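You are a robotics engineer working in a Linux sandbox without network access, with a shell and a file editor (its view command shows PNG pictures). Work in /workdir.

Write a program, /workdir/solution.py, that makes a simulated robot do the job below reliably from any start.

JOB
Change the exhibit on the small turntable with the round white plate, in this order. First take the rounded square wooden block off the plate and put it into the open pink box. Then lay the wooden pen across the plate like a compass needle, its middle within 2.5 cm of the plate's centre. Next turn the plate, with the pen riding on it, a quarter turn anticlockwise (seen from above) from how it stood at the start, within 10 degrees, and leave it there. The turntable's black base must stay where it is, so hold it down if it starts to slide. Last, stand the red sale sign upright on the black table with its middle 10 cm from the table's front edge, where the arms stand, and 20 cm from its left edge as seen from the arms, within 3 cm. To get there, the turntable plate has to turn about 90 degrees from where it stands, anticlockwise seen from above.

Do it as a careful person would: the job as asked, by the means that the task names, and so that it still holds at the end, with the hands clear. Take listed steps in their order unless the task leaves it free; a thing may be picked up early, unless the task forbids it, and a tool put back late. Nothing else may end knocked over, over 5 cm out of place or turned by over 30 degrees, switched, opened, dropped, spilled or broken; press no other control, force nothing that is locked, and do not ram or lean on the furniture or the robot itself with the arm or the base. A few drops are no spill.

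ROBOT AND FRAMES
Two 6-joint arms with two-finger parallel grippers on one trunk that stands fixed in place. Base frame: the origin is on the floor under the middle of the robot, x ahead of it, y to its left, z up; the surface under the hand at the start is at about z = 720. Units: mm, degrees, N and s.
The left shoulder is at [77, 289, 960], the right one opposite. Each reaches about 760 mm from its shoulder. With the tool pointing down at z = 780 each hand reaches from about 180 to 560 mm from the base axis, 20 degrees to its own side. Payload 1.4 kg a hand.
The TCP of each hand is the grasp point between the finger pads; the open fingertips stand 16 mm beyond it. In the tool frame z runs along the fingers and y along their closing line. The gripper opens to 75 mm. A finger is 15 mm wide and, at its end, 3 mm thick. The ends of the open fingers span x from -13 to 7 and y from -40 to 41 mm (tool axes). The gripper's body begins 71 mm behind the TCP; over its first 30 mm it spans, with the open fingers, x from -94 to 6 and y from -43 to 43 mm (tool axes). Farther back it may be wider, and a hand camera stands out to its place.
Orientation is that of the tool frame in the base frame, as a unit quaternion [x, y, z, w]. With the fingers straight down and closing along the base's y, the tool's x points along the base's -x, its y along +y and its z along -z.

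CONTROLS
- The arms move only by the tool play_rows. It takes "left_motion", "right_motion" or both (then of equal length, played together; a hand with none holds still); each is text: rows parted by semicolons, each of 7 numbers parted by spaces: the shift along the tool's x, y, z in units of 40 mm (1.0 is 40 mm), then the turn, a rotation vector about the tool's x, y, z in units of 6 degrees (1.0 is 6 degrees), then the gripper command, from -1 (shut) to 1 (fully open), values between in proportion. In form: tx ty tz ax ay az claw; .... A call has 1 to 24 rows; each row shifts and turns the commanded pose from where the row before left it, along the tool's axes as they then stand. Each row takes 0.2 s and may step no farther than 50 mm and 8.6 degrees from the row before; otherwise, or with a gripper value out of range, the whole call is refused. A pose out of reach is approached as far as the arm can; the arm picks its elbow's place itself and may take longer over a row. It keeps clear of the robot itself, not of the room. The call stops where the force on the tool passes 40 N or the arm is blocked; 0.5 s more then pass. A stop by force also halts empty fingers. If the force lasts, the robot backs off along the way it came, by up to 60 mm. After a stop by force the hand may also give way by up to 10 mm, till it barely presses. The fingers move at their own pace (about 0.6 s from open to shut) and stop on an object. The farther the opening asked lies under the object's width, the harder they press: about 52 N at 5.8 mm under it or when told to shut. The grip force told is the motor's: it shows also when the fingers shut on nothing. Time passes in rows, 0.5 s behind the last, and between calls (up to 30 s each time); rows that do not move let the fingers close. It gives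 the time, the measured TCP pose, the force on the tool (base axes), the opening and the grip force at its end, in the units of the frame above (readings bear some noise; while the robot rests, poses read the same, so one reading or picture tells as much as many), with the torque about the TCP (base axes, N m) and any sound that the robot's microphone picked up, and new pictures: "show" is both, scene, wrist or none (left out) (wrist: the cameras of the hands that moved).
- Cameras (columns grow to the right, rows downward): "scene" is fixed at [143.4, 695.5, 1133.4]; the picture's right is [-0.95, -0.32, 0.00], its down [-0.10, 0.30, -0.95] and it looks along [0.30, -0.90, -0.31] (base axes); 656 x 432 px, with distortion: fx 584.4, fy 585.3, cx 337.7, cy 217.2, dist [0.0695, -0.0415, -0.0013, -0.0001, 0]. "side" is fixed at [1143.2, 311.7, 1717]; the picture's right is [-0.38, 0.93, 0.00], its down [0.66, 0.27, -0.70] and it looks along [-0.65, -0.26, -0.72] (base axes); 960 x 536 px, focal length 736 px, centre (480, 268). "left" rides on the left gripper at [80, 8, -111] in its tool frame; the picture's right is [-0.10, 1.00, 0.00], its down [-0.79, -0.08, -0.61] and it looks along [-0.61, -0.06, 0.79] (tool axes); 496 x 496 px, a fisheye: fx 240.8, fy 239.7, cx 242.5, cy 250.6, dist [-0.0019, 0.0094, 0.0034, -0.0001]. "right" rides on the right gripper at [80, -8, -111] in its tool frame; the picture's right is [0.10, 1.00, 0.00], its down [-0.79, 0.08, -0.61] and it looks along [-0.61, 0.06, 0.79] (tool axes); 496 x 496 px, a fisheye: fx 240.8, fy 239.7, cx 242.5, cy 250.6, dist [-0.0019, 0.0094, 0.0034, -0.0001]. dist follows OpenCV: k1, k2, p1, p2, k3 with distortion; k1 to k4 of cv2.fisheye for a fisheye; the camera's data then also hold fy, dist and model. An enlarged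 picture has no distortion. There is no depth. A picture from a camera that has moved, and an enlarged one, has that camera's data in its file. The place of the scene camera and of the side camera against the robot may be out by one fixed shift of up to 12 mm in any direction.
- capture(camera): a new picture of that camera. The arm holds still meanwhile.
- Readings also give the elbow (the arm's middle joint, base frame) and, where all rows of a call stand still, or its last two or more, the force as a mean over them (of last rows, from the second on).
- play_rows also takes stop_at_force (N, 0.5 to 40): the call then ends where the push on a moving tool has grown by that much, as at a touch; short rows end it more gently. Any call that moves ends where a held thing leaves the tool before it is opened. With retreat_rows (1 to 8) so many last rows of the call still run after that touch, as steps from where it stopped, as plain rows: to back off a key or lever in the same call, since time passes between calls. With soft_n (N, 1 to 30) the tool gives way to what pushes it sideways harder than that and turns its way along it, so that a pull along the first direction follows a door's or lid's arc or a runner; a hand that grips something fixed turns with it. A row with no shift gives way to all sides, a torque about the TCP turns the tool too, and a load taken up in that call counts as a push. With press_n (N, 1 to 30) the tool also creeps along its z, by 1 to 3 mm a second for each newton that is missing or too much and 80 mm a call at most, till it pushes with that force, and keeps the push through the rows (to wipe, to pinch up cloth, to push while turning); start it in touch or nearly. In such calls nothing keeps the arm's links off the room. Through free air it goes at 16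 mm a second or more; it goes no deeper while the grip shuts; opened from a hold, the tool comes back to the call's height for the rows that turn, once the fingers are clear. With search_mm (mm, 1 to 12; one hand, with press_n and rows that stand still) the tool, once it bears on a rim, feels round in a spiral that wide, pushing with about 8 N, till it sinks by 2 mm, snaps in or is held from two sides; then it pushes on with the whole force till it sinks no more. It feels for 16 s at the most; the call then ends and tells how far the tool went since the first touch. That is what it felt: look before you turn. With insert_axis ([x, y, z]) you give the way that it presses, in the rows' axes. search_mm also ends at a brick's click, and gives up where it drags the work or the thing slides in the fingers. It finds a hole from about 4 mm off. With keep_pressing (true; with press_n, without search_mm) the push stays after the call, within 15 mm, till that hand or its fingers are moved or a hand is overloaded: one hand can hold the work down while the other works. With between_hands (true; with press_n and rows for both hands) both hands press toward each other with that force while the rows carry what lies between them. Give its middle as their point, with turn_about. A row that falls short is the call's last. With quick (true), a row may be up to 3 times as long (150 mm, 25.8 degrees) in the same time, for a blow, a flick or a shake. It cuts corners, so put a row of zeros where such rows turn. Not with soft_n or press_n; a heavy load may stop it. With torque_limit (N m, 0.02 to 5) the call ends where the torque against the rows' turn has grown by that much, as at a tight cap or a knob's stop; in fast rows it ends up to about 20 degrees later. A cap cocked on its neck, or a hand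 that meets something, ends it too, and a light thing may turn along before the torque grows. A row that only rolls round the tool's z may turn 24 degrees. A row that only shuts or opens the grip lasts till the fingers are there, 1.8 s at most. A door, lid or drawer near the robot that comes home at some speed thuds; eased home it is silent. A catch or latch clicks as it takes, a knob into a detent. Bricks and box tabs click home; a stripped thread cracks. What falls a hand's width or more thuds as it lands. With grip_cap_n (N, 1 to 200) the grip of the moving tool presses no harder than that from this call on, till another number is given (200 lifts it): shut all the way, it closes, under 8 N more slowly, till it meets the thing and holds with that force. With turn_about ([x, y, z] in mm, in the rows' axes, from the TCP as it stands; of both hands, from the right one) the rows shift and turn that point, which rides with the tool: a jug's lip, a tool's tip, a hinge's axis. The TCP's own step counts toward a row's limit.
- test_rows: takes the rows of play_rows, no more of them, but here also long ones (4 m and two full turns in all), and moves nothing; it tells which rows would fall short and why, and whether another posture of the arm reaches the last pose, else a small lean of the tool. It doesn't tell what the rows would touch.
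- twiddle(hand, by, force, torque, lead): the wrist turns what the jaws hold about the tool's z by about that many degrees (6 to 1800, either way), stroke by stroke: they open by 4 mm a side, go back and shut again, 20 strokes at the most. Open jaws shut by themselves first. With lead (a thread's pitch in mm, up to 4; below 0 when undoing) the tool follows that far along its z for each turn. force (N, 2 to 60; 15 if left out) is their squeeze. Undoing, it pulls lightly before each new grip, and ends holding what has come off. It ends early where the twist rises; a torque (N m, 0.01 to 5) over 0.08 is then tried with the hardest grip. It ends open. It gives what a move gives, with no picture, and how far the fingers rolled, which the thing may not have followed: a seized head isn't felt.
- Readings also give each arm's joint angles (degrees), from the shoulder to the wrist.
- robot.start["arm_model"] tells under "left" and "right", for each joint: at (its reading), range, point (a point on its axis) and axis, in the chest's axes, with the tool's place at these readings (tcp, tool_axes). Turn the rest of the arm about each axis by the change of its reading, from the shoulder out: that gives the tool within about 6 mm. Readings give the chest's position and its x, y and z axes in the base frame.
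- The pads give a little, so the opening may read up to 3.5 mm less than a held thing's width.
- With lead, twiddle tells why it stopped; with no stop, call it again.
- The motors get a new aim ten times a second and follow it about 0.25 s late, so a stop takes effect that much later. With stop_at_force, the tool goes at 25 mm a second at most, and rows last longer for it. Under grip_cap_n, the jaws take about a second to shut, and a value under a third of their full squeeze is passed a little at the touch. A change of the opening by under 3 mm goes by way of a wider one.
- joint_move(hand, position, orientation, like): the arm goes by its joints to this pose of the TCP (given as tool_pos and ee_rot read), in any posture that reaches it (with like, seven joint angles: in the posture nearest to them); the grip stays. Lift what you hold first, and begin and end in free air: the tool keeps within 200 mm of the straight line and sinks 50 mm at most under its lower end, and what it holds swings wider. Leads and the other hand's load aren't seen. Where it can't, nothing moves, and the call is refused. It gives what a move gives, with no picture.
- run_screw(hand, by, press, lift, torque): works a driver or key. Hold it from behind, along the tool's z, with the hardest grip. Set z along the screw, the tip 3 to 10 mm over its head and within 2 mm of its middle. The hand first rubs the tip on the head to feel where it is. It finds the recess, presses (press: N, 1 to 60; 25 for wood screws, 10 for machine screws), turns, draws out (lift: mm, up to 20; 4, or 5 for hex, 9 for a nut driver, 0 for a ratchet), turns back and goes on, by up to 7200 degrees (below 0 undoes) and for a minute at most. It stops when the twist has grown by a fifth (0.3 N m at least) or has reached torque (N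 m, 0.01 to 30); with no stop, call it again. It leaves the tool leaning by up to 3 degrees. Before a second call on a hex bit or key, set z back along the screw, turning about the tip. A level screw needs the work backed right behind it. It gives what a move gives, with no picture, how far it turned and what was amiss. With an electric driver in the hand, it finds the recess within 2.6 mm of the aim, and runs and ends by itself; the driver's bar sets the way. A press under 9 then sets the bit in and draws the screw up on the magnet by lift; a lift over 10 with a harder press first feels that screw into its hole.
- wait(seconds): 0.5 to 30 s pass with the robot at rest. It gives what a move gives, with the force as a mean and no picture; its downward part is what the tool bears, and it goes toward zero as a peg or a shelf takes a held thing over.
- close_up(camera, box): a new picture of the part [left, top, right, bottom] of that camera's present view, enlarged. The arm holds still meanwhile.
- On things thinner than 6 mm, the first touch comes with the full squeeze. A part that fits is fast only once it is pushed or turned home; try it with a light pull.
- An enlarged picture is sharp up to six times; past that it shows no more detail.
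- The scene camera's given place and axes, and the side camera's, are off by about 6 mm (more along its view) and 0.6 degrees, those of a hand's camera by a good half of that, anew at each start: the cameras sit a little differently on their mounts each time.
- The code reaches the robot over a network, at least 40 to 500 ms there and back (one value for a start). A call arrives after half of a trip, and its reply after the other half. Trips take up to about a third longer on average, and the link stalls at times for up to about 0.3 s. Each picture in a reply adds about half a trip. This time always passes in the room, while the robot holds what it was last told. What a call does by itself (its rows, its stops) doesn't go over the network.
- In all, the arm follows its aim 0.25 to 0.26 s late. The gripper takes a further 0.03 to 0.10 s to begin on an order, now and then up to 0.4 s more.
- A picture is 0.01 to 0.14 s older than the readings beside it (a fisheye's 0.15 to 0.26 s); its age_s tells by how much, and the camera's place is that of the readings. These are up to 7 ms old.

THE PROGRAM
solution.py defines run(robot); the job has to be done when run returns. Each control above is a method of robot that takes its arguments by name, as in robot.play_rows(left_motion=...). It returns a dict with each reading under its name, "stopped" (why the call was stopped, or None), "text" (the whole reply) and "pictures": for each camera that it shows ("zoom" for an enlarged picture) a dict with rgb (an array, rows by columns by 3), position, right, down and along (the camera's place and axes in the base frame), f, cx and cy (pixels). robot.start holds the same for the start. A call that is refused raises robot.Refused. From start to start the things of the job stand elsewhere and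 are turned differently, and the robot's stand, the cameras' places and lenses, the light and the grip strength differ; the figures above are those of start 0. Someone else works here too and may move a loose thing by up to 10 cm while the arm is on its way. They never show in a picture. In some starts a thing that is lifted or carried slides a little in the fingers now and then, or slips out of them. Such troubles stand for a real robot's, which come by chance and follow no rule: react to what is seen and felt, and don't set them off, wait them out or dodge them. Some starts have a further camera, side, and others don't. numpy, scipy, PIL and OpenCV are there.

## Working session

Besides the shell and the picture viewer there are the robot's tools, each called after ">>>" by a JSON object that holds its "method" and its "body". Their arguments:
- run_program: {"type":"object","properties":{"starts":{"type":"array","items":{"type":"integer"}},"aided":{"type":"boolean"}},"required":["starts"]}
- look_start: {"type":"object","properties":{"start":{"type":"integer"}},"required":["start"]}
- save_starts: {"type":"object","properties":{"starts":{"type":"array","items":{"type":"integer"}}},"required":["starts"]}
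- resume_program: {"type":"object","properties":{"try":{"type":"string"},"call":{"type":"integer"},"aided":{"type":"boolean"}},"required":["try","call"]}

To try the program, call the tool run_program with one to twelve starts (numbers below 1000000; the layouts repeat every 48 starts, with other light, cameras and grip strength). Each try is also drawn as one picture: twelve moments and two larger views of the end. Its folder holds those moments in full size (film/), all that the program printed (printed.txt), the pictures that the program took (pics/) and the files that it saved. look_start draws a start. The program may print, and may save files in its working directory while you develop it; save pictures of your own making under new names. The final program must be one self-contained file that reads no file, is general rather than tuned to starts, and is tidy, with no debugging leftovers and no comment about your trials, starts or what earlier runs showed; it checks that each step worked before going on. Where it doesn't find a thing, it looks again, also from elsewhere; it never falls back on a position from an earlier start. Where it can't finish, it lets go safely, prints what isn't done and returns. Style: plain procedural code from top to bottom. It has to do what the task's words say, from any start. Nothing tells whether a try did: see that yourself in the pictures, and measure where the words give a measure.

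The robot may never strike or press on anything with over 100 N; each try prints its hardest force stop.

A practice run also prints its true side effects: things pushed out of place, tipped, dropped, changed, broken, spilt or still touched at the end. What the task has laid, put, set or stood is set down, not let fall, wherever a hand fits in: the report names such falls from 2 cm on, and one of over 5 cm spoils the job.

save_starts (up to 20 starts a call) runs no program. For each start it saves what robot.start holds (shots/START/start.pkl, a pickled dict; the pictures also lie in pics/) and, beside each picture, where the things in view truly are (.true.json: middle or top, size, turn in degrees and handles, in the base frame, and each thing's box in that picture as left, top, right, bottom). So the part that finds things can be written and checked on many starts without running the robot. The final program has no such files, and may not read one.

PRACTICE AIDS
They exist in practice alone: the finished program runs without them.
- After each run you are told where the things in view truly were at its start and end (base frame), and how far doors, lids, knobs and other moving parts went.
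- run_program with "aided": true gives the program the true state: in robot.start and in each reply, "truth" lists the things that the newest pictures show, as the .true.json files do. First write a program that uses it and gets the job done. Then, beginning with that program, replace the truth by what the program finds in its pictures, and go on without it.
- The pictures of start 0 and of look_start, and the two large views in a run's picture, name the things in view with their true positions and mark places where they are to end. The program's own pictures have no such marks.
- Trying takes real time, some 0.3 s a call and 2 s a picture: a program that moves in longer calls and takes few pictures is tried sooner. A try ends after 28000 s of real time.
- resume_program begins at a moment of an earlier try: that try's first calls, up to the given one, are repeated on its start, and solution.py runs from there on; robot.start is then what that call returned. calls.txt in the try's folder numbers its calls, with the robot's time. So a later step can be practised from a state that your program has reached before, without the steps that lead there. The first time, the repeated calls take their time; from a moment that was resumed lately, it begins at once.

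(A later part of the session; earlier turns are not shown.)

```bash
cd /workdir; cat src/d_job.py
```

```text
# ---------------------------------------------------------------- looking for things

PARKED = {"left": pointing((320, 310, 980), 0, 15), "right": pointing((320, -310, 980), 0, 15)}
LOOKOUTS = {
    "left": [pointing((335, 220, 980), 0, 3), pointing((380, 150, 990), 0, 50), pointing((340, 90, 985), -20, 8),
             pointing((420, 230, 985), -25, 30), pointing((330, 270, 980), 10, 3), pointing((430, 40, 990), -10, 55)],
    "right": [pointing((340, -260, 950), 0, 8), pointing((380, -370, 980), 0, 12), pointing((350, -140, 960), 25, 12),
              pointing((420, -250, 985), -10, 30), pointing((290, -340, 950), -20, 3)],
}


def look(robot, places, arm, things=()):
    """Take a picture with the hand's camera, level it by the plate and look for things in it.  The view's "found"
    names those that it shows.  Where the plate seems to have shifted, the table under it has too."""
    view = new_view(robot.capture(camera=arm.name)["pictures"][arm.name], arm.tool, arm.gap, arm.level, arm.white)
    if arm.load:
        find_in_hand(view, arm)
    earlier = dict(places)
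    view.found = [thing.name for thing in (PLATE, *things) if spot(view, places, thing)]
    if "plate" in view.found:
        arm.white = colour_cast(view, places)
        if "plate" in earlier and "table" in earlier and "table" not in view.found:
            places["table"] = shifted(places["table"], (places["plate"] - earlier["plate"])[:3, 3])
    arm.level = view.level
    return view


def find_in_hand(view, arm):
    """Bring the load's pose in the fingers up to date, and blank it out of the view.  It counts as having slid down or
    swung only where that fits the picture plainly better."""
    hand, doubt = hand_of(arm), view.doubt
    view.doubt = np.eye(3) * 1e-4
    best = fit(view, arm.load, hand @ arm.hold, (10, 3, 0, 0, 0, 3))
    freedom = (6, 3, 6, 0, 0, 3) if arm.load is SIGN else (6, 3, 6, 3, 10, 3)
    slid = max((fit(view, arm.load, shifted(hand @ arm.hold, -drop * UP), freedom) for drop in (0, 9, 18, 27)),
               key=lambda one: one.quality)
    if slid.quality > best.quality + 0.1:
        best = slid
    if best.quality > 0.6:
        arm.hold = inverse(hand) @ best.pose
    view.doubt = doubt
    hide(view, inverse(view.mount) @ arm.hold, np.vstack(arm.load.parts))


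def locate(robot, places, arm, thing, also=(), usable=lambda: True):
    """Look for a thing from where the hand is, then from one lookout after the other, until it is seen at a place
    that is usable."""
    for lookout in [None] + LOOKOUTS[arm.name]:
        if lookout is not None:
            travel(robot, places, arm, lookout)
        if thing.name in look(robot, places, arm, (*also, thing)).found and usable():
            return
    raise Setback(f"the {thing.name} isn't to be seen where it is needed")


def park(robot, places, arm):
    if distance_between(hand_of(arm), PARKED[arm.name]) > 30:
        travel(robot, places, arm, PARKED[arm.name])


def take_over(robot, places, arms, name):
    """The arm of that name, once the other one is out of its way."""
    park(robot, places, arms["left" if name == "right" else "right"])
    return arms[name]


def find(robot, places, arms, thing, first, usable=lambda: True):
    """Look for a thing with one arm and, failing that, with the other."""
    second = "left" if first == "right" else "right"
    try:
        locate(robot, places, take_over(robot, places, arms, first), thing, usable=usable)
    except Setback:
        locate(robot, places, take_over(robot, places, arms, second), thing, usable=usable)


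# ---------------------------------------------------------------- taking things and setting them down

# arm: the usual one.  pitch: the hand's best pitch; with the block it leans back far enough to stay over the box.
# lift and rise: how high the thing is lifted, and brought over its place.  leg: how far the hand goes between looks.
# depth: how far the hand feels its way down; the light box would be dragged along if it were pressed on.
HANDLING = {"block": SimpleNamespace(arm="right", pitch=35, lift=35, rise=75, leg=600, depth=15),
            "pen": SimpleNamespace(arm="left", pitch=25, lift=40, rise=30, leg=600, depth=30),
            "sign": SimpleNamespace(arm="left", pitch=15, lift=22, rise=22, leg=130, depth=50)}


def destination(places, arm, thing):
    """Where a thing is to stand, and the heading that it should have there."""
    if thing is BLOCK:
        return np.r_[places["box"][:2, 3], BOX_FLOOR_Z], heading(places["box"][:3, 3] - arm.shoulder) / 2
    if thing is PEN:
        return places["plate"][:3, 3], heading(places["plate"][:3, 3] - SHOULDERS["left"])
    return carried(places["table"], (100, -200, 0)), yaw_of(places["table"]) + 90


def plan_set_down(places, arm, thing, hold, lie, chosen=None):
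    """The hand's best pose for standing a thing at its place, and the pose above it.  It keeps close to an earlier
    choice."""
    place, best_yaw = destination(places, arm, thing)
    options = []
    for turn in range(-180, 180, 5):
        hand = frame(place, best_yaw + turn) @ lie.pose @ inverse(hold)
        cost = abs(wrapped(turn, 180)) / 2 + (60 if thing is SIGN and abs(turn) > 90 else 0)
        if chosen:
            cost = abs(wrapped(turn - chosen.turn)) * 4
        options.append(option(cost, [hand, shifted(hand, HANDLING[thing.name].rise * UP)], 45, turn=turn))
    return cheapest(arm, options, obstacles(places, without=[thing.name, "box"]))


def backed(hand, back, rise):
    return shifted(hand, rise * UP - back * hand[:3, 2])


def pinches(point, yaw, width, pitch):
    """Ways to pinch the block or the pen with the fingertips at a point.  From "hover" the hand takes a last look,
    then it goes by "approach" to "start" and shuts at "end"."""
    hand = pointing(point, yaw, pitch) @ frame(-FINGERTIP)
    hover = backed(hand, 25, 50)
    for cost, room in (0, 44), (4, 31), (15, 18):
        yield option(cost, [hand, hover], min(width + room, OPEN), hover=hover, approach=[shifted(hand, 25 * UP)],
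                     start=hand, end=hand, shove=np.zeros(3))


def board_grasps(point, length_yaw, width, pitch):
    """Ways to take the sign by its board.  A far sign can only be reached askew: the hand then goes a little to the
    side, and comes back while the fingers shut and swing the board in between them, which shoves it forward.  The last
    look is always taken from one side, since the board's edge alone tells little."""
    for skew in range(-55, 56, 5):
        yaw, sine = length_yaw + skew, np.sin(np.radians(skew))
        end = pointing(point - 10 * np.sin(np.radians(pitch)) * toward(yaw), yaw, pitch)
        start = shifted(end, 25 * sine * toward(yaw + 90))
        approach = [backed(start, 75, 30), backed(start, 55, 10)]
        shove = 50 * (1 - np.cos(np.radians(skew))) * toward(yaw)
        for aside in (165 * sine - 85, 165 * sine + 85) if abs(skew) < 30 else [0]:
            hover = shifted(approach[0], aside * toward(yaw + 90))
            yield option(1.2 * abs(skew) + abs(aside) / 15, [start, shifted(end, 22 * UP), hover], OPEN, hover=hover,
                         approach=approach, start=start, end=end, shove=shove)


def hold_in(hand, pose):
    """A thing's pose in the tool frame, once the shutting fingers have brought it into line."""
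    turn = wrapped(heading(hand[:3, 1]) - 90 - yaw_of(pose), 180)
    return inverse(hand) @ nudged(pose, np.r_[0, 0, 0, 0, 0, turn])


def plan_grasp(places, arm, thing, blind=()):
    """The best grasp from which the thing can also be set down at its place, or None.  It shuns the blind poses, from
    which the thing couldn't be made out."""
    pose = places[thing.name]
    lie = rest_of(thing, pose)
    point = carried(footprint(thing, pose), lie.grip)
    options = []
    for pitch, side in product(range(0, 86 if thing is SIGN else 46, 5), (0, 180)):
        grasps = list((board_grasps if thing is SIGN else pinches)(point, yaw_of(pose) + side, lie.width, pitch))
        delivery = plan_set_down(places, arm, thing, hold_in(grasps[0].end, pose), lie)
        for grasp in grasps if delivery else []:
            grasp.cost += 0.6 * abs(pitch - HANDLING[thing.name].pitch) + delivery.cost
            grasp.cost += min(distance_between(grasp.hover, hand_of(arm)) / 6, 10)
            grasp.cost += sum(max(0, 80 - distance_between(grasp.hover, hand)) for hand in blind)
            options.append(grasp)
    return cheapest(arm, options, obstacles(places, without=[thing.name]))


def best_arm(places, arms, thing):
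    """The name of the arm that takes a thing to its place with most ease, or None."""
    plans = {name: plan_grasp(places, arm, thing) for name, arm in arms.items()}
    costs = {name: plan.cost + (0 if name == HANDLING[thing.name].arm else 40 if thing is not SIGN else 300)
             for name, plan in plans.items() if plan}
    return min(costs, key=costs.get, default=None)


def advance(robot, places, arm, goal, leg):
    """Go one leg of the way to a goal."""
    way = along(hand_of(arm), route(places, arm, hand_of(arm), goal))
    gone = np.cumsum([np.linalg.norm(one[:3, 3] - other[:3, 3]) for one, other in zip([hand_of(arm)] + way, way)])
    way = way if gone[-1] < 1.25 * leg else way[:np.searchsorted(gone, leg) + 1]
    move(robot, arm, way, 25, 1)
    if distance_between(hand_of(arm), way[-1]) > 40:
        raise Setback(f"the {arm.name} arm doesn't get where it is sent")


def shut_on(robot, arm, thing, width):
    grip(robot, arm, 0)
    if abs(arm.gap - width - 2) > 5.5:
        raise Setback(f"the fingers missed the {thing.name}")


def pick_up(robot, places, arm, thing):
    """Go to a thing, see that it is still there, take it and lift it clear."""
    if arm.opening < OPEN:
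        grip(robot, arm, OPEN)
    seen, blind = False, []
    for _ in range(14):
        grasp = needed(plan_grasp(places, arm, thing, blind), f"the {thing.name}")
        if seen and distance_between(grasp.hover, hand_of(arm)) < 35:
            break
        advance(robot, places, arm, grasp.hover, HANDLING[thing.name].leg)
        seen = thing.name in look(robot, places, arm, [thing]).found
        if not seen and distance_between(grasp.hover, hand_of(arm)) < 45:
            blind.append(grasp.hover)
            locate(robot, places, arm, thing)
    else:
        raise Setback(f"the {thing.name} doesn't stay in one place")
    move(robot, arm, grasp.approach, 20, 1, grasp.opening)
    move(robot, arm, [grasp.start], 10)
    if thing is SIGN:
        move(robot, arm, [grasp.end], 2, opening=6)
    shut_on(robot, arm, thing, rest_of(thing, places[thing.name]).width)
    arm.load, arm.hold = thing, hold_in(hand_of(arm), shifted(places.pop(thing.name), grasp.shove))
    move(robot, arm, [shifted(hand_of(arm), HANDLING[thing.name].lift * UP)], 10, 1)


def check_hold(arm):
    if arm.gap < 3:
        raise Setback(f"the {arm.load.name} slipped out of the fingers")


def carry(robot, places, arm):
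    """Bring the load over its place, leg by leg, and give the hand's pose for setting it down."""
    thing, plan = arm.load, None
    for _ in range(14):
        check_hold(arm)
        view = look(robot, places, arm, [BOX] if thing is BLOCK and plan else [])
        lie = rest_of(thing, hand_of(arm) @ arm.hold)
        plan = needed(plan_set_down(places, arm, thing, arm.hold, lie, plan), f"the place for the {thing.name}")
        hand, hover = plan.hands
        if distance_between(hover, hand_of(arm)) > 25:
            advance(robot, places, arm, hover, HANDLING[thing.name].leg)
        elif thing is BLOCK and "box" not in view.found:
            locate(robot, places, arm, BOX)
        else:
            return hand
    raise Setback(f"the {thing.name} doesn't get to its place")


def lower(robot, arm, hand, depth):
    """Lower the hand over a pose by short steps, until it falls behind its command and is felt to bear on something.
    Then take the strain off, or the arm would spring aside as the fingers open."""
    top, behind = hand_of(arm)[2, 3], 0.0
    for sent in np.arange(5, depth + 5, 5):
        move(robot, arm, [shifted(hand, (hand_of(arm)[2, 3] - 5 - hand[2, 3]) * UP)])
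        behind = sent - (top - hand_of(arm)[2, 3])
        if behind + arm.upthrust > 9.5:
            break
    if behind > 3:
        play(robot, arm, [np.r_[(behind - 2) * arm.tool[2, :3], 0, 0, 0], np.zeros(6)], [arm.opening] * 2)


def set_down(robot, places, arm, hand):
    """Lower the load until it stands, let it settle between the slackened fingers, open them and draw back."""
    thing = arm.load
    move(robot, arm, [shifted(hand, 14 * UP)], 15, 1)
    lower(robot, arm, hand, HANDLING[thing.name].depth)
    check_hold(arm)
    places[thing.name] = hand @ arm.hold
    arm.load = arm.hold = None
    grip(robot, arm, min(arm.gap + 6, OPEN))
    move(robot, arm, [shifted(hand_of(arm), 6 * UP)], 2, opening=OPEN if thing is SIGN else min(arm.gap + 24, OPEN))
    move(robot, arm, [backed(hand_of(arm), 10, 70)], 15)


def transfer(robot, places, arms, thing):
    """Find a thing and take it to its place.  Gives the arm that did it."""
    find(robot, places, arms, thing, HANDLING[thing.name].arm, usable=lambda: best_arm(places, arms, thing))
    arm = take_over(robot, places, arms, best_arm(places, arms, thing))
    pick_up(robot, places, arm, thing)
    set_down(robot, places, arm, carry(robot, places, arm))
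    return arm


def let_go(robot, places, arm):
    """After a setback: lower whatever is still held onto what is under it, open the hand and lift it clear."""
    if arm.load:
        thing, pose = arm.load, hand_of(arm) @ arm.hold
        fall = max(0, lowest(thing, pose) - ground(places, thing, pose[:3, 3]))
        places[thing.name] = standing(places, thing, pose)
        arm.load = arm.hold = None
        if arm.gap > 3:
            with suppress(Setback):
                lower(robot, arm, hand_of(arm), fall + 15)
    if hand_of(arm)[2, 3] < 930:
        with suppress(Setback):
            grip(robot, arm, OPEN if hand_of(arm)[2, 3] > 830 else np.clip(arm.gap + 30, arm.opening, OPEN))
            move(robot, arm, [backed(hand_of(arm), 10, 70)], 15)


# ---------------------------------------------------------------- a block or pen that has tumbled

TABLE_TOP = lattice(range(200, 640, 12), range(-500, 340, 12), [TABLE_Z])


def viewpoint_on(places, arm, place, views):
    """A pose for a close view of a place: the first from straight above, the others from sides not yet taken, and none
    across the box's wall or the plate's edge."""
    edges = obstacles(places, without=["block", "pen"])
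    options = []
    for yaw, pitch in product(range(0, 360, 20), (-45, -30, -10, 10, 25)):
        hand = pointing(place, yaw, pitch) @ frame((-40, 0, -90))
        eye = carried(hand, (80, 0, -111))
        cost = distance_between(hand, hand_of(arm)) / 20 + (0 if views else 3 * abs(pitch + 10))
        cost += sum(max(0, 130 - apart(frame(eye), view.tool @ view.mount)) for view in views)
        in_the_way = np.linalg.norm(edges[edges[:, 2] > 755, None] - np.linspace(place, eye, 20), axis=-1) < 35
        options.append(option(cost + 8 * in_the_way.any(axis=1).sum(), [hand], OPEN))
    return needed(cheapest(arm, options, obstacles(places)), "a close view").hands[0]


def study(robot, places, arm, thing):
    """Make out from several sides how a thing lies, round where it was last known.  Tells whether it could."""
    place, views, middles = places[thing.name][:3, 3], [], []
    for _ in range(4):
        place = np.r_[place[:2], ground(places, thing, place) + 22]
        travel(robot, places, arm, viewpoint_on(places, arm, place, views))
        view = look(robot, places, arm, [BOX] if thing is BLOCK else [])
        place = middle_of_wood(view, place)
        if place is None:
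            break
        views.append(view)
        middles.append(place)
    found = fit_any_way(views, thing, middles) if len(views) > 1 else None
    if not found or found.quality < 0.5:
        return False
    places[thing.name] = found.pose
    return True


def at_rest(places, thing):
    """Whether a thing lies on the ground in one of its usual ways."""
    pose = footprint(thing, places[thing.name])
    return tilt_of(pose) < (12 if thing is BLOCK else 8) and abs(pose[2, 3] - ground(places, thing, pose[:3, 3])) < 15


def plan_righting(places, arm, thing):
    """The best way to pinch a thing as it lies and to put it on the plate, as near upright as the hand can."""
    cloud = np.vstack([obstacles(places, without=[thing.name]), TABLE_TOP])
    options = []
    for lie, side, pitch in product(thing.rests + thing.stopovers, (0, 180), range(-45, 66, 10)):
        hand = pointing(lie.grip, side, pitch) @ frame(lie.beyond * UP - FINGERTIP)
        hold = inverse(hand) @ lie.pose
        start, opening = places[thing.name] @ inverse(hold), min(lie.width + 31, OPEN)
        cost = (180 - tilt_of(start)) / 2 + abs(pitch - 20) / 5 + 4 * (8 - lie.beyond)
        cost += tilt_of(lie.pose) if thing is BLOCK else 0
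        grasp = start[2, 2] < -0.6 and cheapest(arm, [option(cost, [start, backed(start, 60, 0)], opening)], cloud)
        for yaw in range(0, 360, 20) if grasp else []:
            end = frame(places["plate"][:3, 3] - lowest(thing, lie.pose) * UP, yaw) @ hand
            options.append(option(grasp.cost + distance_between(start, end) / 30, [shifted(end, 14 * UP)], opening,
                                  grasp=hold, width=lie.width, end=end))
    return cheapest(arm, options, cloud)


def set_to_rights(robot, places, arms, thing):
    """See how a thing lies after a setback.  As long as it leans, hangs on an edge or is upside down, take it and put
    it on the plate nearer upright."""
    arm = take_over(robot, places, arms, HANDLING[thing.name].arm)
    grip(robot, arm, OPEN)
    for _ in range(4):
        if not study(robot, places, arm, thing) or at_rest(places, thing):
            return
        plan = needed(plan_righting(places, arm, thing), f"the fallen {thing.name}")
        travel(robot, places, arm, backed(places[thing.name] @ inverse(plan.grasp), 60, 15), 1)
        found = fit(look(robot, places, arm), thing, places[thing.name], (15, 15, 8, 4, 4, 4), (20, 14, 10, 7, 5, 3))
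        places[thing.name], hand = found.pose, found.pose @ inverse(plan.grasp)
        if found.quality < 0.4:
            continue
        move(robot, arm, [backed(hand, 45, 0)], 10, 1, plan.opening)
        move(robot, arm, [hand], 8)
        shut_on(robot, arm, thing, plan.width)
        arm.load, arm.hold = thing, inverse(hand_of(arm)) @ places.pop(thing.name)
        move(robot, arm, [shifted(hand_of(arm), 60 * UP)], 10, 1)
        travel(robot, places, arm, shifted(plan.end, 35 * UP))
        look(robot, places, arm)
        set_down(robot, places, arm, shifted(plan.end, (PLATE_Z - lowest(thing, plan.end @ arm.hold)) * UP))
    raise Setback(f"the {thing.name} doesn't come upright")


# ---------------------------------------------------------------- the plate

LETTERING_RADII = np.arange(66, 90, 0.5)


def plate_viewpoint(places, arm):
    """A pose from which the hand's camera sees the whole plate below the fingers."""
    centre = places["plate"][:3, 3]
    options = [option(pitch, [pointing(centre, heading(centre - arm.shoulder), pitch) @ frame((-55, 0, -120))], OPEN)
               for pitch in range(25, 51, 5)]
    return needed(cheapest(arm, options, obstacles(places)), "a view of the plate").hands[0]


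def read_plate(robot, places, arm, viewpoint, things=()):
    """A close view of the plate.  Its "lettering" is the print on the plate's border, unrolled by half degrees."""
    travel(robot, places, arm, viewpoint, 1)
    view = look(robot, places, arm, things)
    if "plate" not in view.found:
        raise Setback("the plate isn't to be seen")
    rings = np.array([at_height(circle(radius, 720), 0) for radius in LETTERING_RADII]) + places["plate"][:3, 3]
    border = np.clip(pixels(view, to_camera(view), rings[-1]), 0, np.array(view.free.shape[::-1]) - 1)
    box = [int(value) for value in (*border.min(axis=0), *border.max(axis=0))]
    picture = robot.close_up(camera=arm.name, box=box)["pictures"]["zoom"]
    close = new_view(picture, arm.tool, arm.gap, arm.level, arm.white)
    spots = pixels(close, to_camera(close), rings)
    grey = gaussian_filter(sampled(close.colours["grey"], spots), 1, mode=("nearest", "wrap"))
    paper = grey_closing(grey, size=(11, 9), mode=("nearest", "wrap"))
    wood = gaussian_filter(sampled(close.colours["wood"], spots), 1.5, mode=("nearest", "wrap"))
    covered = (wood > np.median(wood) + 0.35) | (paper < 0.6 * np.median(paper)) | ~in_sight(close, spots)
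    ink = np.minimum(1 - grey / paper, 0.15) * ~grey_dilation(covered, size=(9, 11), mode=("nearest", "wrap"))
    view.lettering = gaussian_filter(ink, 0.8, mode="wrap") - gaussian_filter(ink, (2, 8), mode="wrap")
    return view


def lettering_turn(before, after):
    """By how much the print has turned from one close view to another, or None where no good match stands out."""
    turns = np.arange(-90, 270, 0.5)
    columns = np.argmax(gaussian_filter1d((before ** 2).sum(axis=0), 20, mode="wrap")) + np.arange(-50, 51)
    word = unit(before[4:-4, columns % 720].ravel())
    match = np.array([max(word @ unit(after[row:row + len(before) - 8, (columns + round(2 * turn)) % 720].ravel())
                          for row in range(9)) for turn in turns])
    best = np.argmax(match)
    rival = match[np.abs(wrapped(turns - turns[best])) > 4].max()
    return turns[best] if match[best] > max(0.5, 1.4 * rival) else None


def inspect_exhibit(robot, places, arms, plate):
    """See how far the pen lies from the plate's middle, and bring the plate's turn and its base's slide up to date.
    The turn is followed by the pen that rides on the plate, and set right by the print where that can be made out."""
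    view = read_plate(robot, places, take_over(robot, places, arms, "left"), plate.viewpoint, [PEN])
    pen_yaw = yaw_of(places["pen"]) if "pen" in view.found else None
    if pen_yaw is not None and plate.pen_yaw is not None:
        plate.turned += wrapped(pen_yaw - plate.pen_yaw - plate.pushed / 2, 180) + plate.pushed / 2
    by_print = lettering_turn(plate.lettering, view.lettering)
    if by_print is not None:
        plate.turned = by_print
    plate.pen_yaw, plate.pushed, plate.slid = pen_yaw, 0.0, apart(places["plate"], plate.home)
    plate.pen_off = np.inf if pen_yaw is None else apart(footprint(PEN, places["pen"]), places["plate"])


def push_plate_round(robot, places, arm, angle, press):
    """Turn the plate with the shut fingertips laid on it beside the pen, pressed on by so many mm."""
    centre = places["plate"][:3, 3]
    inward = heading(arm.shoulder - centre)

    def tips_at(bearing, pitch, height=0.0):
        return pointing(centre + 70 * toward(bearing) + height * UP, inward + 180, pitch) @ frame(-FINGERTIP)

    options = []
    for offset in range(-170, 181, 10):
        first = inward + offset - angle
        if abs(np.sin(np.radians(first - yaw_of(places["pen"])))) > 0.6:
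            for pitch in 20, 30, 40:
                hands = [tips_at(first + angle * k / 3, pitch, 5) for k in range(4)]
                options.append(option(abs(offset) / 5 + pitch / 5, hands, 0, first=first, pitch=pitch))
    stroke = needed(cheapest(arm, options, obstacles(places, without=["plate", "pen"])), "the plate")
    grip(robot, arm, 0)
    travel(robot, places, arm, tips_at(stroke.first, stroke.pitch, 60))
    move(robot, arm, [tips_at(stroke.first, stroke.pitch, 6)], 12, 1)
    touched = heading(carried(hand_of(arm), FINGERTIP) - centre)
    move(robot, arm, [shifted(hand_of(arm), -(6 + press) * UP)], 4)
    for _ in range(3):
        tips = carried(hand_of(arm), FINGERTIP) - centre
        left = wrapped(touched + angle - heading(tips))
        if abs(left) > 1.5:
            bearings = np.linspace(0, left, int(abs(left) / 6) + 2)[1:] + heading(tips)
            move(robot, arm, [tips_at(bearing, stroke.pitch, tips[2]) for bearing in bearings])
    move(robot, arm, [shifted(hand_of(arm), (press + 70) * UP)], 8)


# ---------------------------------------------------------------- the steps

def survey(robot, places, arms, plate):
    """Find what stands on the table, and note how the plate stands before anything is touched."""
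    left, right = arms["left"], arms["right"]
    travel(robot, places, right, LOOKOUTS["right"][0])
    look(robot, places, right, [BOX])
    park(robot, places, right)
    for lookout in LOOKOUTS["left"][:2]:
        travel(robot, places, left, lookout)
        look(robot, places, left, [thing for thing in (TABLE, PEN, SIGN) if thing.name not in places])
    for thing in PLATE, SIGN, TABLE:
        if thing.name not in places:
            find(robot, places, arms, thing, "left")
    plate.viewpoint = plate_viewpoint(places, take_over(robot, places, arms, "left"))
    plate.lettering = read_plate(robot, places, left, plate.viewpoint, [BLOCK]).lettering
    plate.home = places["plate"]


def box_the_block(robot, places, arms, plate):
    find(robot, places, arms, BOX, "right")
    arm = transfer(robot, places, arms, BLOCK)
    locate(robot, places, arm, BLOCK, also=[BOX], usable=lambda: in_the_box(places, places["block"][:3, 3]))


def lay_the_pen(robot, places, arms, plate):
    plate.pen_yaw = None
    transfer(robot, places, arms, PEN)
    inspect_exhibit(robot, places, arms, plate)
    if plate.pen_off > 14:
        raise Setback("the pen isn't in the middle of the plate")


def turn_the_plate(robot, places, arms, plate, tolerance=4):
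    """Turn the plate stroke by stroke.  The fingertips press harder where they slip or where the base begins to slide,
    which holds it down."""
    press = 7.0
    for _ in range(8):
        before, slid, pushed = plate.turned, plate.slid, plate.pushed
        inspect_exhibit(robot, places, arms, plate)
        if plate.pen_off > 20:
            lay_the_pen(robot, places, arms, plate)
        if abs(plate.turned - 90) < tolerance:
            return
        if pushed and (wrapped(plate.turned - before) / pushed < 0.4 or plate.slid > slid + 5):
            press = min(press + 4, 19)
        plate.pushed = wrapped(90 - plate.turned)
        push_plate_round(robot, places, arms["left"], plate.pushed, press)
    raise Setback("the plate doesn't come round to a quarter turn")


def stand_the_sign(robot, places, arms, plate):
    transfer(robot, places, arms, SIGN)
    arm = take_over(robot, places, arms, "left")
    travel(robot, places, arm, pointing(destination(places, arm, SIGN)[0] + (30, 30, 265), 0, 3))
    grip(robot, arm, 0)
    locate(robot, places, arm, SIGN, also=[TABLE])
    place, yaw = destination(places, arm, SIGN)
    if apart(places["sign"], frame(place)) > 14 or abs(wrapped(yaw_of(places["sign"]) - yaw, 180)) > 25:
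        raise Setback("the sign isn't at its place")


def check_the_exhibit(robot, places, arms, plate):
    turn_the_plate(robot, places, arms, plate, tolerance=8)


def clear_hands(robot, places, arms):
    for arm in sorted(arms.values(), key=lambda one: -distance_between(hand_of(one), PARKED[one.name])):
        let_go(robot, places, arm)
        with suppress(Setback):
            park(robot, places, arm)


def attempt(robot, places, arms, plate, step):
    """Try a step until it has worked, a few times at the most.  After a setback its thing may have tumbled."""
    thing = {box_the_block: BLOCK, lay_the_pen: PEN, turn_the_plate: PEN, check_the_exhibit: PEN}.get(step)
    for earlier_tries in range(6):
        try:
            if earlier_tries and thing and thing.name in places:
                set_to_rights(robot, places, arms, thing)
            step(robot, places, arms, plate)
            return True
        except (Setback, robot.Refused) as setback:
            print("setback:", setback)
            clear_hands(robot, places, arms)
    return False


def run(robot):
    arms = {name: new_arm(name, robot.start) for name in SHOULDERS}
    places = {}
    plate = SimpleNamespace(turned=0.0, pushed=0.0, slid=0.0, pen_yaw=None)
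    steps = [survey, box_the_block, lay_the_pen, turn_the_plate, stand_the_sign, check_the_exhibit]
    while steps and attempt(robot, places, arms, plate, steps[0]):
        steps.pop(0)
    clear_hands(robot, places, arms)
    print("not done: " + ", ".join(step.__name__.replace("_", " ") for step in steps) if steps else "done")
```

```bash
cd /workdir; cat src/b_see.py; cat dev/build_drop.sh; cat dev/build.sh; cat dev/tail.py
```

```text
# ---------------------------------------------------------------- pictures

def finger_points(gap, side):
    """The corners of a finger in the tool frame."""
    inner = gap / 2
    return np.array([(6, inner, 16), (-8, inner + 3, 16), (6, inner + 25, -55), (6, inner, -55),
                     (-50, inner + 10, -27), (-94, inner, -45), (-94, inner + 15, -58)]) * [1, side, 1]


def woodiness(red, green, blue):
    warmth = np.minimum((red - blue) / 2, 1.5 * (green - blue) + 8)
    return np.clip(warmth, 0, np.maximum(3 * (red - green) + 20, 0)) / 25


def new_view(picture, tool, gap, level, white=(1, 1, 1)):
    """A picture of a hand's camera.  level is the hand's true height, roll and pitch less those that it reads, and
    white the camera's colour cast."""
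    camera = np.eye(4)
    camera[:3] = np.array([picture[key] for key in ("right", "down", "along", "position")], float).T
    red, green, blue = np.moveaxis(cv2.GaussianBlur(picture["rgb"].astype(np.float32), (0, 0), 0.7), 2, 0)
    least, most = np.minimum(np.minimum(red, green), blue), np.maximum(np.maximum(red, green), blue)
    colours = {
        "pale": np.maximum(2 * least - most, 0) / 150,
        "wood": woodiness(red / white[0], green, blue / white[2]),
        "red": np.maximum(red - np.maximum(green, blue) - np.abs(green - blue + 0.12 * (red - green)) - 4, 0) / 55,
        "deep red": (red - 1.4 * green - 0.2 * blue) / 72,
        "pink": np.minimum(red - green, 3 * (blue - green) + 20) / 30,
        "grey": green / 100,
        "creases": np.hypot(*np.gradient(np.log(green + blue + 40))) * 25,
    }
    view = SimpleNamespace(picture=picture, tool=tool, mount=inverse(tool) @ camera, colours=colours,
                           level=np.array(level, float), doubt=np.diag([5.0, 3.0, 3.0]) ** 2)
    view.free = np.zeros(red.shape, np.uint8)
    view.free[3:-3, 3:-3] = 1
    if picture.get("model") == "fisheye":
        rows, columns = np.indices(red.shape)
        view.free[np.hypot(columns - picture["cx"], rows - picture["cy"]) > 1.05 * picture["f"]] = 0
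    for corners in finger_points(gap, 1), finger_points(gap, -1), lattice((6, -94), (-70, 70), (-58, -100)):
        hide(view, inverse(view.mount), ((corners[:, None] + corners) / 2).reshape(-1, 3))
    colours["floor"] = np.clip((against_table(view, (green - red) / (green + red + 20)) - 0.01) / 0.045, 0, 1)
    colours["no floor"] = 1 - colours["floor"]
    colours["table"] = -0.8 * colours["floor"] - 0.8 * np.clip(against_table(view, np.log(green + 10)), -0.5, 1.3)
    return view


def against_table(view, image):
    """An image less what it mostly shows on the table in front of the robot."""
    spots = pixels(view, to_camera(view), lattice(range(280, 600, 15), range(-300, 300, 15), [TABLE_Z]))
    return image - np.median(np.r_[sampled(image, spots[in_sight(view, spots)]), image.mean()])


def hide(view, seen_as, points):
    """Take the part of the picture that these points span out of account."""
    hull = cv2.convexHull(np.clip(pixels(view, seen_as, points), -5000, 5000).astype(np.int32))
    cv2.fillConvexPoly(view.free, hull, 0)
    cv2.polylines(view.free, [hull], True, 0, int(view.picture["f"] / 16))


def to_camera(view, level=None):
    return inverse(levelled(view.tool, view.level if level is None else level) @ view.mount)


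def pixels(view, seen_as, points):
    """Where points lie in the picture; seen_as takes them into the camera's frame."""
    picture = view.picture
    x, y, z = np.moveaxis(carried(seen_as, points), -1, 0)
    if picture.get("model") == "fisheye":
        off_axis = np.hypot(x, y) + 1e-9
        angle = np.arctan2(off_axis, z)
        scale = angle * np.polyval(np.r_[picture["dist"][::-1], 1], np.minimum(angle, 1.5) ** 2) / off_axis
    else:
        scale = 1 / np.maximum(z, 1e-3)
    return np.stack([picture["f"] * x * scale + picture["cx"],
                     picture.get("fy", picture["f"]) * y * scale + picture["cy"]], axis=-1)


def sampled(image, spots, order=1):
    return map_coordinates(image, [spots[..., 1], spots[..., 0]], order=order, mode="nearest")


def in_sight(view, spots):
    return sampled(view.free, spots, order=0) > 0


def outline(parts, eye):
    """Points round the outline of convex parts as seen from the eye, and the outline's direction at each."""
    along = unit(parts[0].mean(axis=0) - eye)
    side = unit(np.cross(along, (0.31, 0.93, 0.17)))
    axes = np.array([side, np.cross(along, side)]).T

    def flat(points):
        return (1000 * (points - eye) @ axes / np.maximum((points - eye) @ along, 1)[:, None]).astype(np.float32)

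    hulls = [part[cv2.convexHull(flat(part), returnPoints=False)[:, 0]] for part in parts]
    points, directions = [], []
    for hull in hulls:
        edges = np.roll(hull, -1, axis=0) - hull
        lengths = np.linalg.norm(edges, axis=1)
        ends = np.cumsum(lengths)
        marks = np.arange(1.5, ends[-1], max(3.0, ends[-1] / 150))
        edge = np.searchsorted(ends, marks)
        round_it = hull[edge] + edges[edge] * (1 - (ends[edge] - marks) / lengths[edge])[:, None]
        others = [flat(other) for other in hulls if other is not hull]
        bare = [all(cv2.pointPolygonTest(other, (float(u), float(v)), True) < -4 for other in others)
                for u, v in flat(round_it)]
        points.append(round_it[bare])
        directions.append(unit(edges[edge])[bare])
    return np.vstack(points), np.vstack(directions)


def edges_near(view, thing, seen_as, reach):
    """For the outline's points that are in sight: the outward normal in the picture, the nearest place within reach
    where the thing's colour ends, and by how much it drops there."""
    points, directions = outline(thing.parts, inverse(seen_as)[:3, 3])
    spots = pixels(view, seen_as, points)
    tangents = unit(pixels(view, seen_as, points + directions) - spots)
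    normals = np.c_[tangents[:, 1], -tangents[:, 0]]
    real = np.ones(len(points), bool) if thing is not TABLE else np.abs(points[:, :2]).min(axis=1) < 0.1
    usable = real & in_sight(view, spots)
    points, spots, normals = points[usable], spots[usable], normals[usable]
    steps = np.arange(-reach - 3, reach + 3.1, 0.5)
    profiles = sampled(view.colours[thing.colour], spots[:, None] + normals[:, None] * steps[:, None])
    drops = -8 * gaussian_filter1d(profiles, 1.5, axis=1, order=1)
    best = 6 + np.argmax((np.minimum(drops, 0.6 + 0.2 * drops) / (1 + (steps / reach) ** 2))[:, 6:-6], axis=1)
    before, peak, after = (drops[np.arange(len(best)), best + i] for i in (-1, 0, 1))
    offsets = steps[best] + 0.25 * np.clip((before - after) / np.minimum(before - 2 * peak + after, -1e-6), -2, 2)
    return SimpleNamespace(points=points, normals=normals, offsets=offsets, spots=spots + normals * offsets[:, None],
                           drops=peak, share=usable.sum() / max(real.sum(), 1))


def fit(view, thing, pose, freedom, reaches=(14, 10, 7, 5, 3, 3)):
    """Fit a thing's outline to the picture, together with the hand's level.  freedom is how far the thing may be from
    the pose, along and about its length, its side and the upright."""
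    prior = np.zeros((9, 9))
    prior[:6, :6] = np.diag(1 / (np.array(freedom, float) + 1e-3) ** 2)
    prior[6:, 6:] = np.linalg.inv(view.doubt)
    zoom = np.sqrt(view.picture["f"] / 240)

    axes = frame(pose[:3, 3], yaw_of(pose))
    lying = inverse(axes) @ pose

    def seen_as(change):
        return to_camera(view, view.level + change[6:]) @ axes @ twist(change[:6]) @ lying

    change, firmness = np.zeros(9), prior
    for reach in np.round(np.array(reaches) * zoom):
        edges = edges_near(view, thing, seen_as(change), reach)
        clear = edges.drops > 0.2
        if clear.sum() < 8:
            break

        def misses(trial):
            return ((pixels(view, seen_as(trial), edges.points) - edges.spots) * edges.normals).sum(axis=1)[clear]

        miss = misses(change)
        slopes = np.array([misses(change + 0.01 * axis) - miss for axis in np.eye(9)]).T / 0.01
        step = np.zeros(9)
        for tolerance in reach * np.array([1.0, 0.6, 0.4, 0.3]):
            weights = 1 / (1 + ((miss + slopes @ step) / tolerance) ** 2) ** 2 / (2.0 * zoom) ** 2
            firmness = slopes.T @ (slopes * weights[:, None]) + prior
            step = -np.linalg.solve(firmness, slopes.T @ (weights * miss) + prior @ change)
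        change = change + step
    edges = edges_near(view, thing, seen_as(change), np.round(4 * zoom))
    matches = np.clip(edges.drops / 0.3, 0, 1) * np.exp(-(edges.offsets / (2 * zoom)) ** 2)
    shown = min(1, edges.share / (0.9 if thing is TABLE else 0.4))
    quality = matches.sum() / max(len(matches), 20) * shown - 0.005 * change @ prior @ change
    return SimpleNamespace(pose=axes @ twist(change[:6]) @ lying, level=view.level + change[6:],
                           quality=quality * colour_proof(view, thing, seen_as(change), edges),
                           doubt=np.linalg.inv(firmness)[6:, 6:] + np.diag([1.5, 0.3, 0.3]) ** 2)


def colour_proof(view, thing, seen_as, edges):
    """How far the colours that tell a thing from others of its shape show where a fit puts them, from 0 to 1."""
    def share(colour, points):
        return np.mean(sampled(view.colours[colour], pixels(view, seen_as, points)) > 0.5)

    if thing is BOX and len(edges.spots):
        pink = sampled(view.colours["pink"], edges.spots[:, None] + edges.normals[:, None] * np.arange(5)[:, None])
        return min(1, 2 * np.mean(pink.max(axis=1) > 0.5))
    if thing is SIGN:
        return min(1, 3 * share("deep red", thing.inside))
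    if thing is TABLE:
        return np.prod([min(1, 1.6 * share("floor", points)) for points in BEYOND_THE_TABLE])
    return 1.0


def in_the_box(places, spots):
    return (np.abs(carried(inverse(places["box"]), spots)[..., :2]) < (92, 52)).all(axis=-1)


def ground(places, thing, spots):
    """The height at which the thing would stand at these spots."""
    heights = np.full(spots.shape[:-1], PLATE_Z if thing is PLATE else TABLE_Z)
    if thing is BLOCK or thing is PEN:
        if "plate" in places:
            heights[np.linalg.norm(spots[..., :2] - places["plate"][:2, 3], axis=-1) < PLATE_RADIUS] = PLATE_Z
        if "box" in places:
            heights[in_the_box(places, spots)] = BOX_FLOOR_Z
    return heights


def standing(places, thing, pose):
    """The level footprint under a thing."""
    place = footprint(thing, pose)[:3, 3]
    return frame((*place[:2], ground(places, thing, place)), yaw_of(pose))


def likely_poses(view, places, thing, count=3):
    """The upright poses on a coarse grid where the picture looks most like the thing."""
    image = np.clip(view.colours["no floor" if thing is TABLE else thing.colour], 0, 1)
    seen_as = to_camera(view)
    grid = np.stack(np.meshgrid(np.arange(176.0, 880, 7), np.arange(-640.0, 640, 7), [0.0]), axis=-1)[:, :, 0]
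    grid[..., 2] = ground(places, thing, grid)
    spots = pixels(view, seen_as, grid + thing.inside.mean(axis=0))
    coloured = (sampled(image, spots) > 0.4) & in_sight(view, spots)
    grid = grid[cv2.dilate(coloured.astype(np.uint8), np.ones((9, 9), np.uint8)) > 0]
    scores = np.zeros((len(grid), len(thing.yaws)))
    for column, yaw in enumerate(thing.yaws):
        for points, sign in (thing.inside, 1), (thing.outside, -1):
            spots = pixels(view, seen_as, grid[:, None] + carried(frame(yaw=yaw), points))
            free = in_sight(view, spots)
            unseen = 0.25 * (~free).sum(axis=1)
            shown = (sampled(image, spots, order=0) * free).sum(axis=1)
            scores[:, column] += sign * (shown + 0.5 * unseen) / (free.sum(axis=1) + unseen)
    poses = []
    while len(poses) < count and len(grid) and scores.max() > 0.25:
        row, column = np.unravel_index(np.argmax(scores), scores.shape)
        poses.append(frame(grid[row], thing.yaws[column]))
        scores[np.linalg.norm(grid - grid[row], axis=1) < 30] = 0
    return poses


def tab_showing(view, thing, found):
    """How plainly the edges of a thing's grip tab show where this fit puts them, from 0 to 1."""
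    seen_as = to_camera(view, found.level) @ found.pose
    spots = pixels(view, seen_as, outline(thing.parts[-1:], inverse(seen_as)[:3, 3])[0])
    creases = cv2.dilate(view.colours["creases"], np.ones((3, 3), np.uint8))
    return np.mean(np.where(in_sight(view, spots), np.minimum(sampled(creases, spots), 1), 0.5))


def unlikeliness(view, places, thing, pose):
    """What a fit's quality loses where the thing would be seen from too far or too flatly to tell, where it wouldn't
    rest on what is under it, where the plate would have jumped, or where it may be a thing that looks like it."""
    sight = (view.tool @ view.mount)[:3, 3] - carried(pose, thing.inside.mean(axis=0))
    loss = max(0, np.linalg.norm(sight) - 580) / 250
    if thing is not SIGN and unit(sight)[2] < (0.35 if thing is BOX else 0.2):
        loss += 0.4
    if abs(footprint(thing, pose)[2, 3] - standing(places, thing, pose)[2, 3]) > 10:
        loss += 0.15
    if thing is PLATE and "plate" in places:
        loss += apart(pose, places["plate"]) / 500
    for mistaken, twin, reach in (PEN, "box", 130), (BLOCK, "pen", 70):
        if thing is mistaken and twin in places and apart(pose, places[twin]) < reach:
            loss += 0.25
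    return loss


def spot(view, places, thing):
    """Whether the view shows the thing.  If it does, the thing's place and the hand's level are brought up to date."""
    def fits(poses):
        fitted = [fit(view, thing, pose @ frame(yaw=turn) @ lie.pose, thing.freedom)
                  for pose in poses for turn in thing.turns for lie in thing.rests]
        for one in fitted:
            one.quality -= unlikeliness(view, places, thing, one.pose)
        return fitted

    found = fits([standing(places, thing, places[thing.name])] if thing.name in places else [])
    if not any(one.quality > 0.85 for one in found):
        found += fits(likely_poses(view, places, thing))
    if found and max(one.quality for one in found) < 0.95:
        first = standing(places, thing, max(found, key=lambda one: one.quality).pose)
        shifts = (-12, 0, 12) if thing is PEN or thing is SIGN else [0]
        found += fits([first @ frame((shift, 0, 0)) for shift in shifts])
    found = [one for one in found if one.quality > thing.enough]
    if not found:
        return False
    if len(thing.turns) > 1:
        for one in found:
            one.quality += 0.5 * tab_showing(view, thing, one)
    best = max(found, key=lambda one: one.quality)
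    places[thing.name], view.level, view.doubt = best.pose, best.level, best.doubt
    return True


def middle_of_wood(view, place):
    """The middle of the chief patch of wood round a place, taken at the place's height, or None."""
    offsets = lattice(range(-130, 131, 2), range(-130, 131, 2), [0]).reshape(131, 131, 3)
    spots = pixels(view, to_camera(view), place + offsets)
    patches = label((sampled(view.colours["wood"], spots) > 0.6) & in_sight(view, spots))[0]
    nearness = np.exp(-(offsets ** 2).sum(axis=-1) / 110 ** 2)
    sizes = np.bincount(patches.ravel(), nearness.ravel(), minlength=2)[1:]
    return place + offsets[patches == 1 + np.argmax(sizes)].mean(axis=0) if sizes.max() > 80 else None


def fit_to_all(views, thing, poses, leeway):
    """Fit a thing to one view after the other.  They share how it is turned, but each has its own place for it, since
    the hand's errors change with its pose.  The tab counts where it should show, and no part may be in the table."""
    fitted, qualities = [], []
    for view, pose in zip(views, poses):
        start = np.c_[(fitted or poses)[-1][:, :3], pose[:, 3]]
        found = fit(view, thing, start, (15, 15, 15, leeway, leeway, leeway), np.linspace(3 + leeway / 2, 3, 3))
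        found.quality -= np.clip((TABLE_Z - 8 - lowest(thing, found.pose)) / 40, 0, 0.3)
        if inverse(to_camera(view) @ found.pose)[2, 3] > 60:
            found.quality += 0.5 * (tab_showing(view, thing, found) - 0.7)
        fitted.append(found.pose)
        qualities.append(found.quality)
    return SimpleNamespace(poses=fitted, pose=fitted[np.argmax(qualities)], quality=np.mean(qualities))


def fit_any_way(views, thing, middles):
    """The best fit of a thing that may lean or lie any way round, from its middle in each view."""
    to_foot = frame(-thing.parts[0].mean(axis=0))
    guesses = [[frame(middle, yaw, *lean) @ to_foot for middle in middles]
               for yaw in range(0, 360, 20) for lean in thing.leans]
    for leeway, count in (20, 50), (14, 25), (5, 25), (2, 1):
        found = sorted((fit_to_all(views, thing, poses, leeway) for poses in guesses), key=lambda one: -one.quality)
        guesses = [one.poses for one in found[:count]]
    return found[0]


def colour_cast(view, places):
    """The colour of the white plate in the picture, against its green."""
    spots = pixels(view, to_camera(view) @ places["plate"], PLATE.inside)
    columns, rows = spots[in_sight(view, spots)].astype(int).T
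    colour = np.median(view.picture["rgb"][rows, columns], axis=0)
    return np.clip(colour / colour[1], 0.85, 1.15)
#!/bin/sh
cd /workdir; dev/build.sh dev
case $1 in
block) S="'lay_the_pen turn_the_plate stand_the_sign check_the_exhibit'";;
pen) S="'turn_the_plate stand_the_sign check_the_exhibit'";;
sign) S="'box_the_block lay_the_pen turn_the_plate check_the_exhibit'";;
esac
echo "DROP, SPAN, SKIP = '$1', ($2, $3), $S.split()" >> solution.py; cat dev/tail_drop.py >> solution.py
#!/bin/sh
cd /workdir; cat src/[a-y]_*.py > solution.py
[ "$1" = dev ] && cat dev/tail.py >> solution.py
python -m py_compile solution.py && rm -rf __pycache__; wc -l solution.py


# ---------------------------------------------------------------- development recorder
import pickle as _pk, sys as _sys, traceback as _tb, time as _time
np.set_printoptions(precision=1, suppress=True, linewidth=200)
_LOG, _TXT, _TRUE = [], [], {}
_NAMES = {'wooden soap bar': 'block', 'gift box': 'box', 'wooden pen': 'pen', 'turntable plate': 'plate', 'sale sign': 'sign'}
def _stack():
    return '>'.join(f.name for f in _tb.extract_stack() if f.name[0] not in '_<' and f.name in globals() and f.name not in ('run', 'attempt', 'follow', 'play', 'look'))
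def _say(*a): _TXT.append(' '.join(str(x) for x in a))
_print = print
def print(*a, **k): _print(*a, **k); _say('##', *a)
class _Rec:
    def __init__(self, robot): self.r = robot; self.start = robot.start; self.Refused = robot.Refused; self.n = 0
    def __getattr__(self, name):
        def call(**kw):
            rep = getattr(self.r, name)(**kw); self.n += 1; _TRUE['n'] = self.n
            _LOG.append((name, kw, {k: v for k, v in rep.items() if k != 'text'}))
            if name in ('capture', 'close_up'):
                _TRUE['now'] = {_NAMES[t['name']]: t for t in rep.get('truth', []) if t['name'] in _NAMES and 'centre' in t}
            return rep
        return call
_spot, _move, _look, _run, _fih, _fit, _lt, _tab = spot, move, look, run, find_in_hand, fit, lettering_turn, tab_showing
_FITS = []
def fit(*a, **k):
    f = _fit(*a, **k); _FITS.append(f.quality); return f
def lettering_turn(a, b):
    t = _lt(a, b); _say('    print', t)
    if t is None: _print('no print match')
    return t
def spot(view, places, thing):
    _FITS.clear(); ok = _spot(view, places, thing); view.quality = max(_FITS + [0]); t = _TRUE.get('now', {}).get(thing.name)
    o = '    %s %s' % (thing.name, 'q%.2f' % getattr(view, 'quality', 0))
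    if ok: o += ' at %s yaw %.0f tilt %.0f' % (places[thing.name][:3, 3], yaw_of(places[thing.name]), tilt_of(places[thing.name]))
    else: o += ' NOT FOUND'
    if t: o += '  TRUE %s yaw %s tilt %s %s' % (t['centre'], t.get('yaw'), t.get('tilt'), t.get('now', ''))
    _say(o); return ok
def find_in_hand(view, arm):
    old = hand_of(arm) @ arm.hold; _FITS.clear(); r = _fih(view, arm); view.quality = (_FITS[0], max(_FITS[1:])); new = hand_of(arm) @ arm.hold; t = _TRUE.get('now', {}).get(arm.load.name)
    _say('    held q%.2f/%.2f' % view.quality, new[:3, 3], 'yaw %.0f tilt %.0f' % (yaw_of(new), tilt_of(new)), 'change', untwist(inverse(old) @ new), 'TRUE', t and (t['centre'], t.get('yaw'), t.get('tilt')))
    return r
def look(robot, places, arm, *a, **k):
    _say(_TRUE.get('n', 0) + 1, 'LOOK', _stack()); v = _look(robot, places, arm, *a, **k); _say('    level', v.level); return v
def move(robot, arm, goals, *a, **k):
    n = _TRUE.get('n', 0)
    try: _move(robot, arm, goals, *a, **k)
    finally:
        H = hand_of(arm); g = goals[-1]; e = np.r_[H[:3, 3] - g[:3, 3], untwist(H @ inverse(g))[3:]]
        _say('%d-%d' % (n + 1, _TRUE.get('n', 0)), arm.name[0], _stack(), len(goals), g[:3, 3].round().astype(int), 'y%.0f p%.0f' % (heading(np.cross(g[:3, 1], UP)), np.degrees(np.arccos(np.clip(-g[2, 2], -1, 1)))), 'err', e[:3], '%.1f' % np.linalg.norm(e[3:]), 'gap', arm.gap, 'F', np.round(_LOG[-1][2][arm.name + '_wrist_force']).astype(int))
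_faw, _study, _pr = fit_any_way, study, plan_righting
def fit_any_way(views, thing, middles):
    f = _faw(views, thing, middles); t = _TRUE.get('now', {}).get(thing.name); c = carried(f.pose, (0, 0, 20))
    _TRUE['k'] = _TRUE.get('k', 0) + 1; _pk.dump((views, middles, thing.name, t), open('study%d.pkl' % _TRUE['k'], 'wb'))
    print('study q%.2f' % f.quality, c.round(), 'y%.0f t%.0f' % (yaw_of(f.pose), tilt_of(f.pose)), 'TRUE', t and (t['centre'], t['yaw'], t['tilt'])); return f
def plan_righting(places, arm, thing):
    p = _pr(places, arm, thing)
    if p: print('  plan cost %.0f width %d grasp lean %.0f, release tilt %.0f lean %.0f' % (p.cost, p.width, 180 - tilt_of(places[thing.name] @ inverse(p.grasp)), tilt_of(p.end @ p.grasp), 180 - tilt_of(p.end)))
    return p
def run(robot):
    t0 = _time.process_time()
    try: _run(_Rec(robot))
    except Exception: _print(_tb.format_exc()[-1200:])
    _print('calls', len(_LOG), 'pictures', sum(c[0] != 'play_rows' for c in _LOG), 'cpu %.0f' % (_time.process_time() - t0))
    _pk.dump((robot.start, _LOG), open('log.pkl', 'wb')); open('trace.txt', 'w').write('\n'.join(_TXT) + '\n')
```

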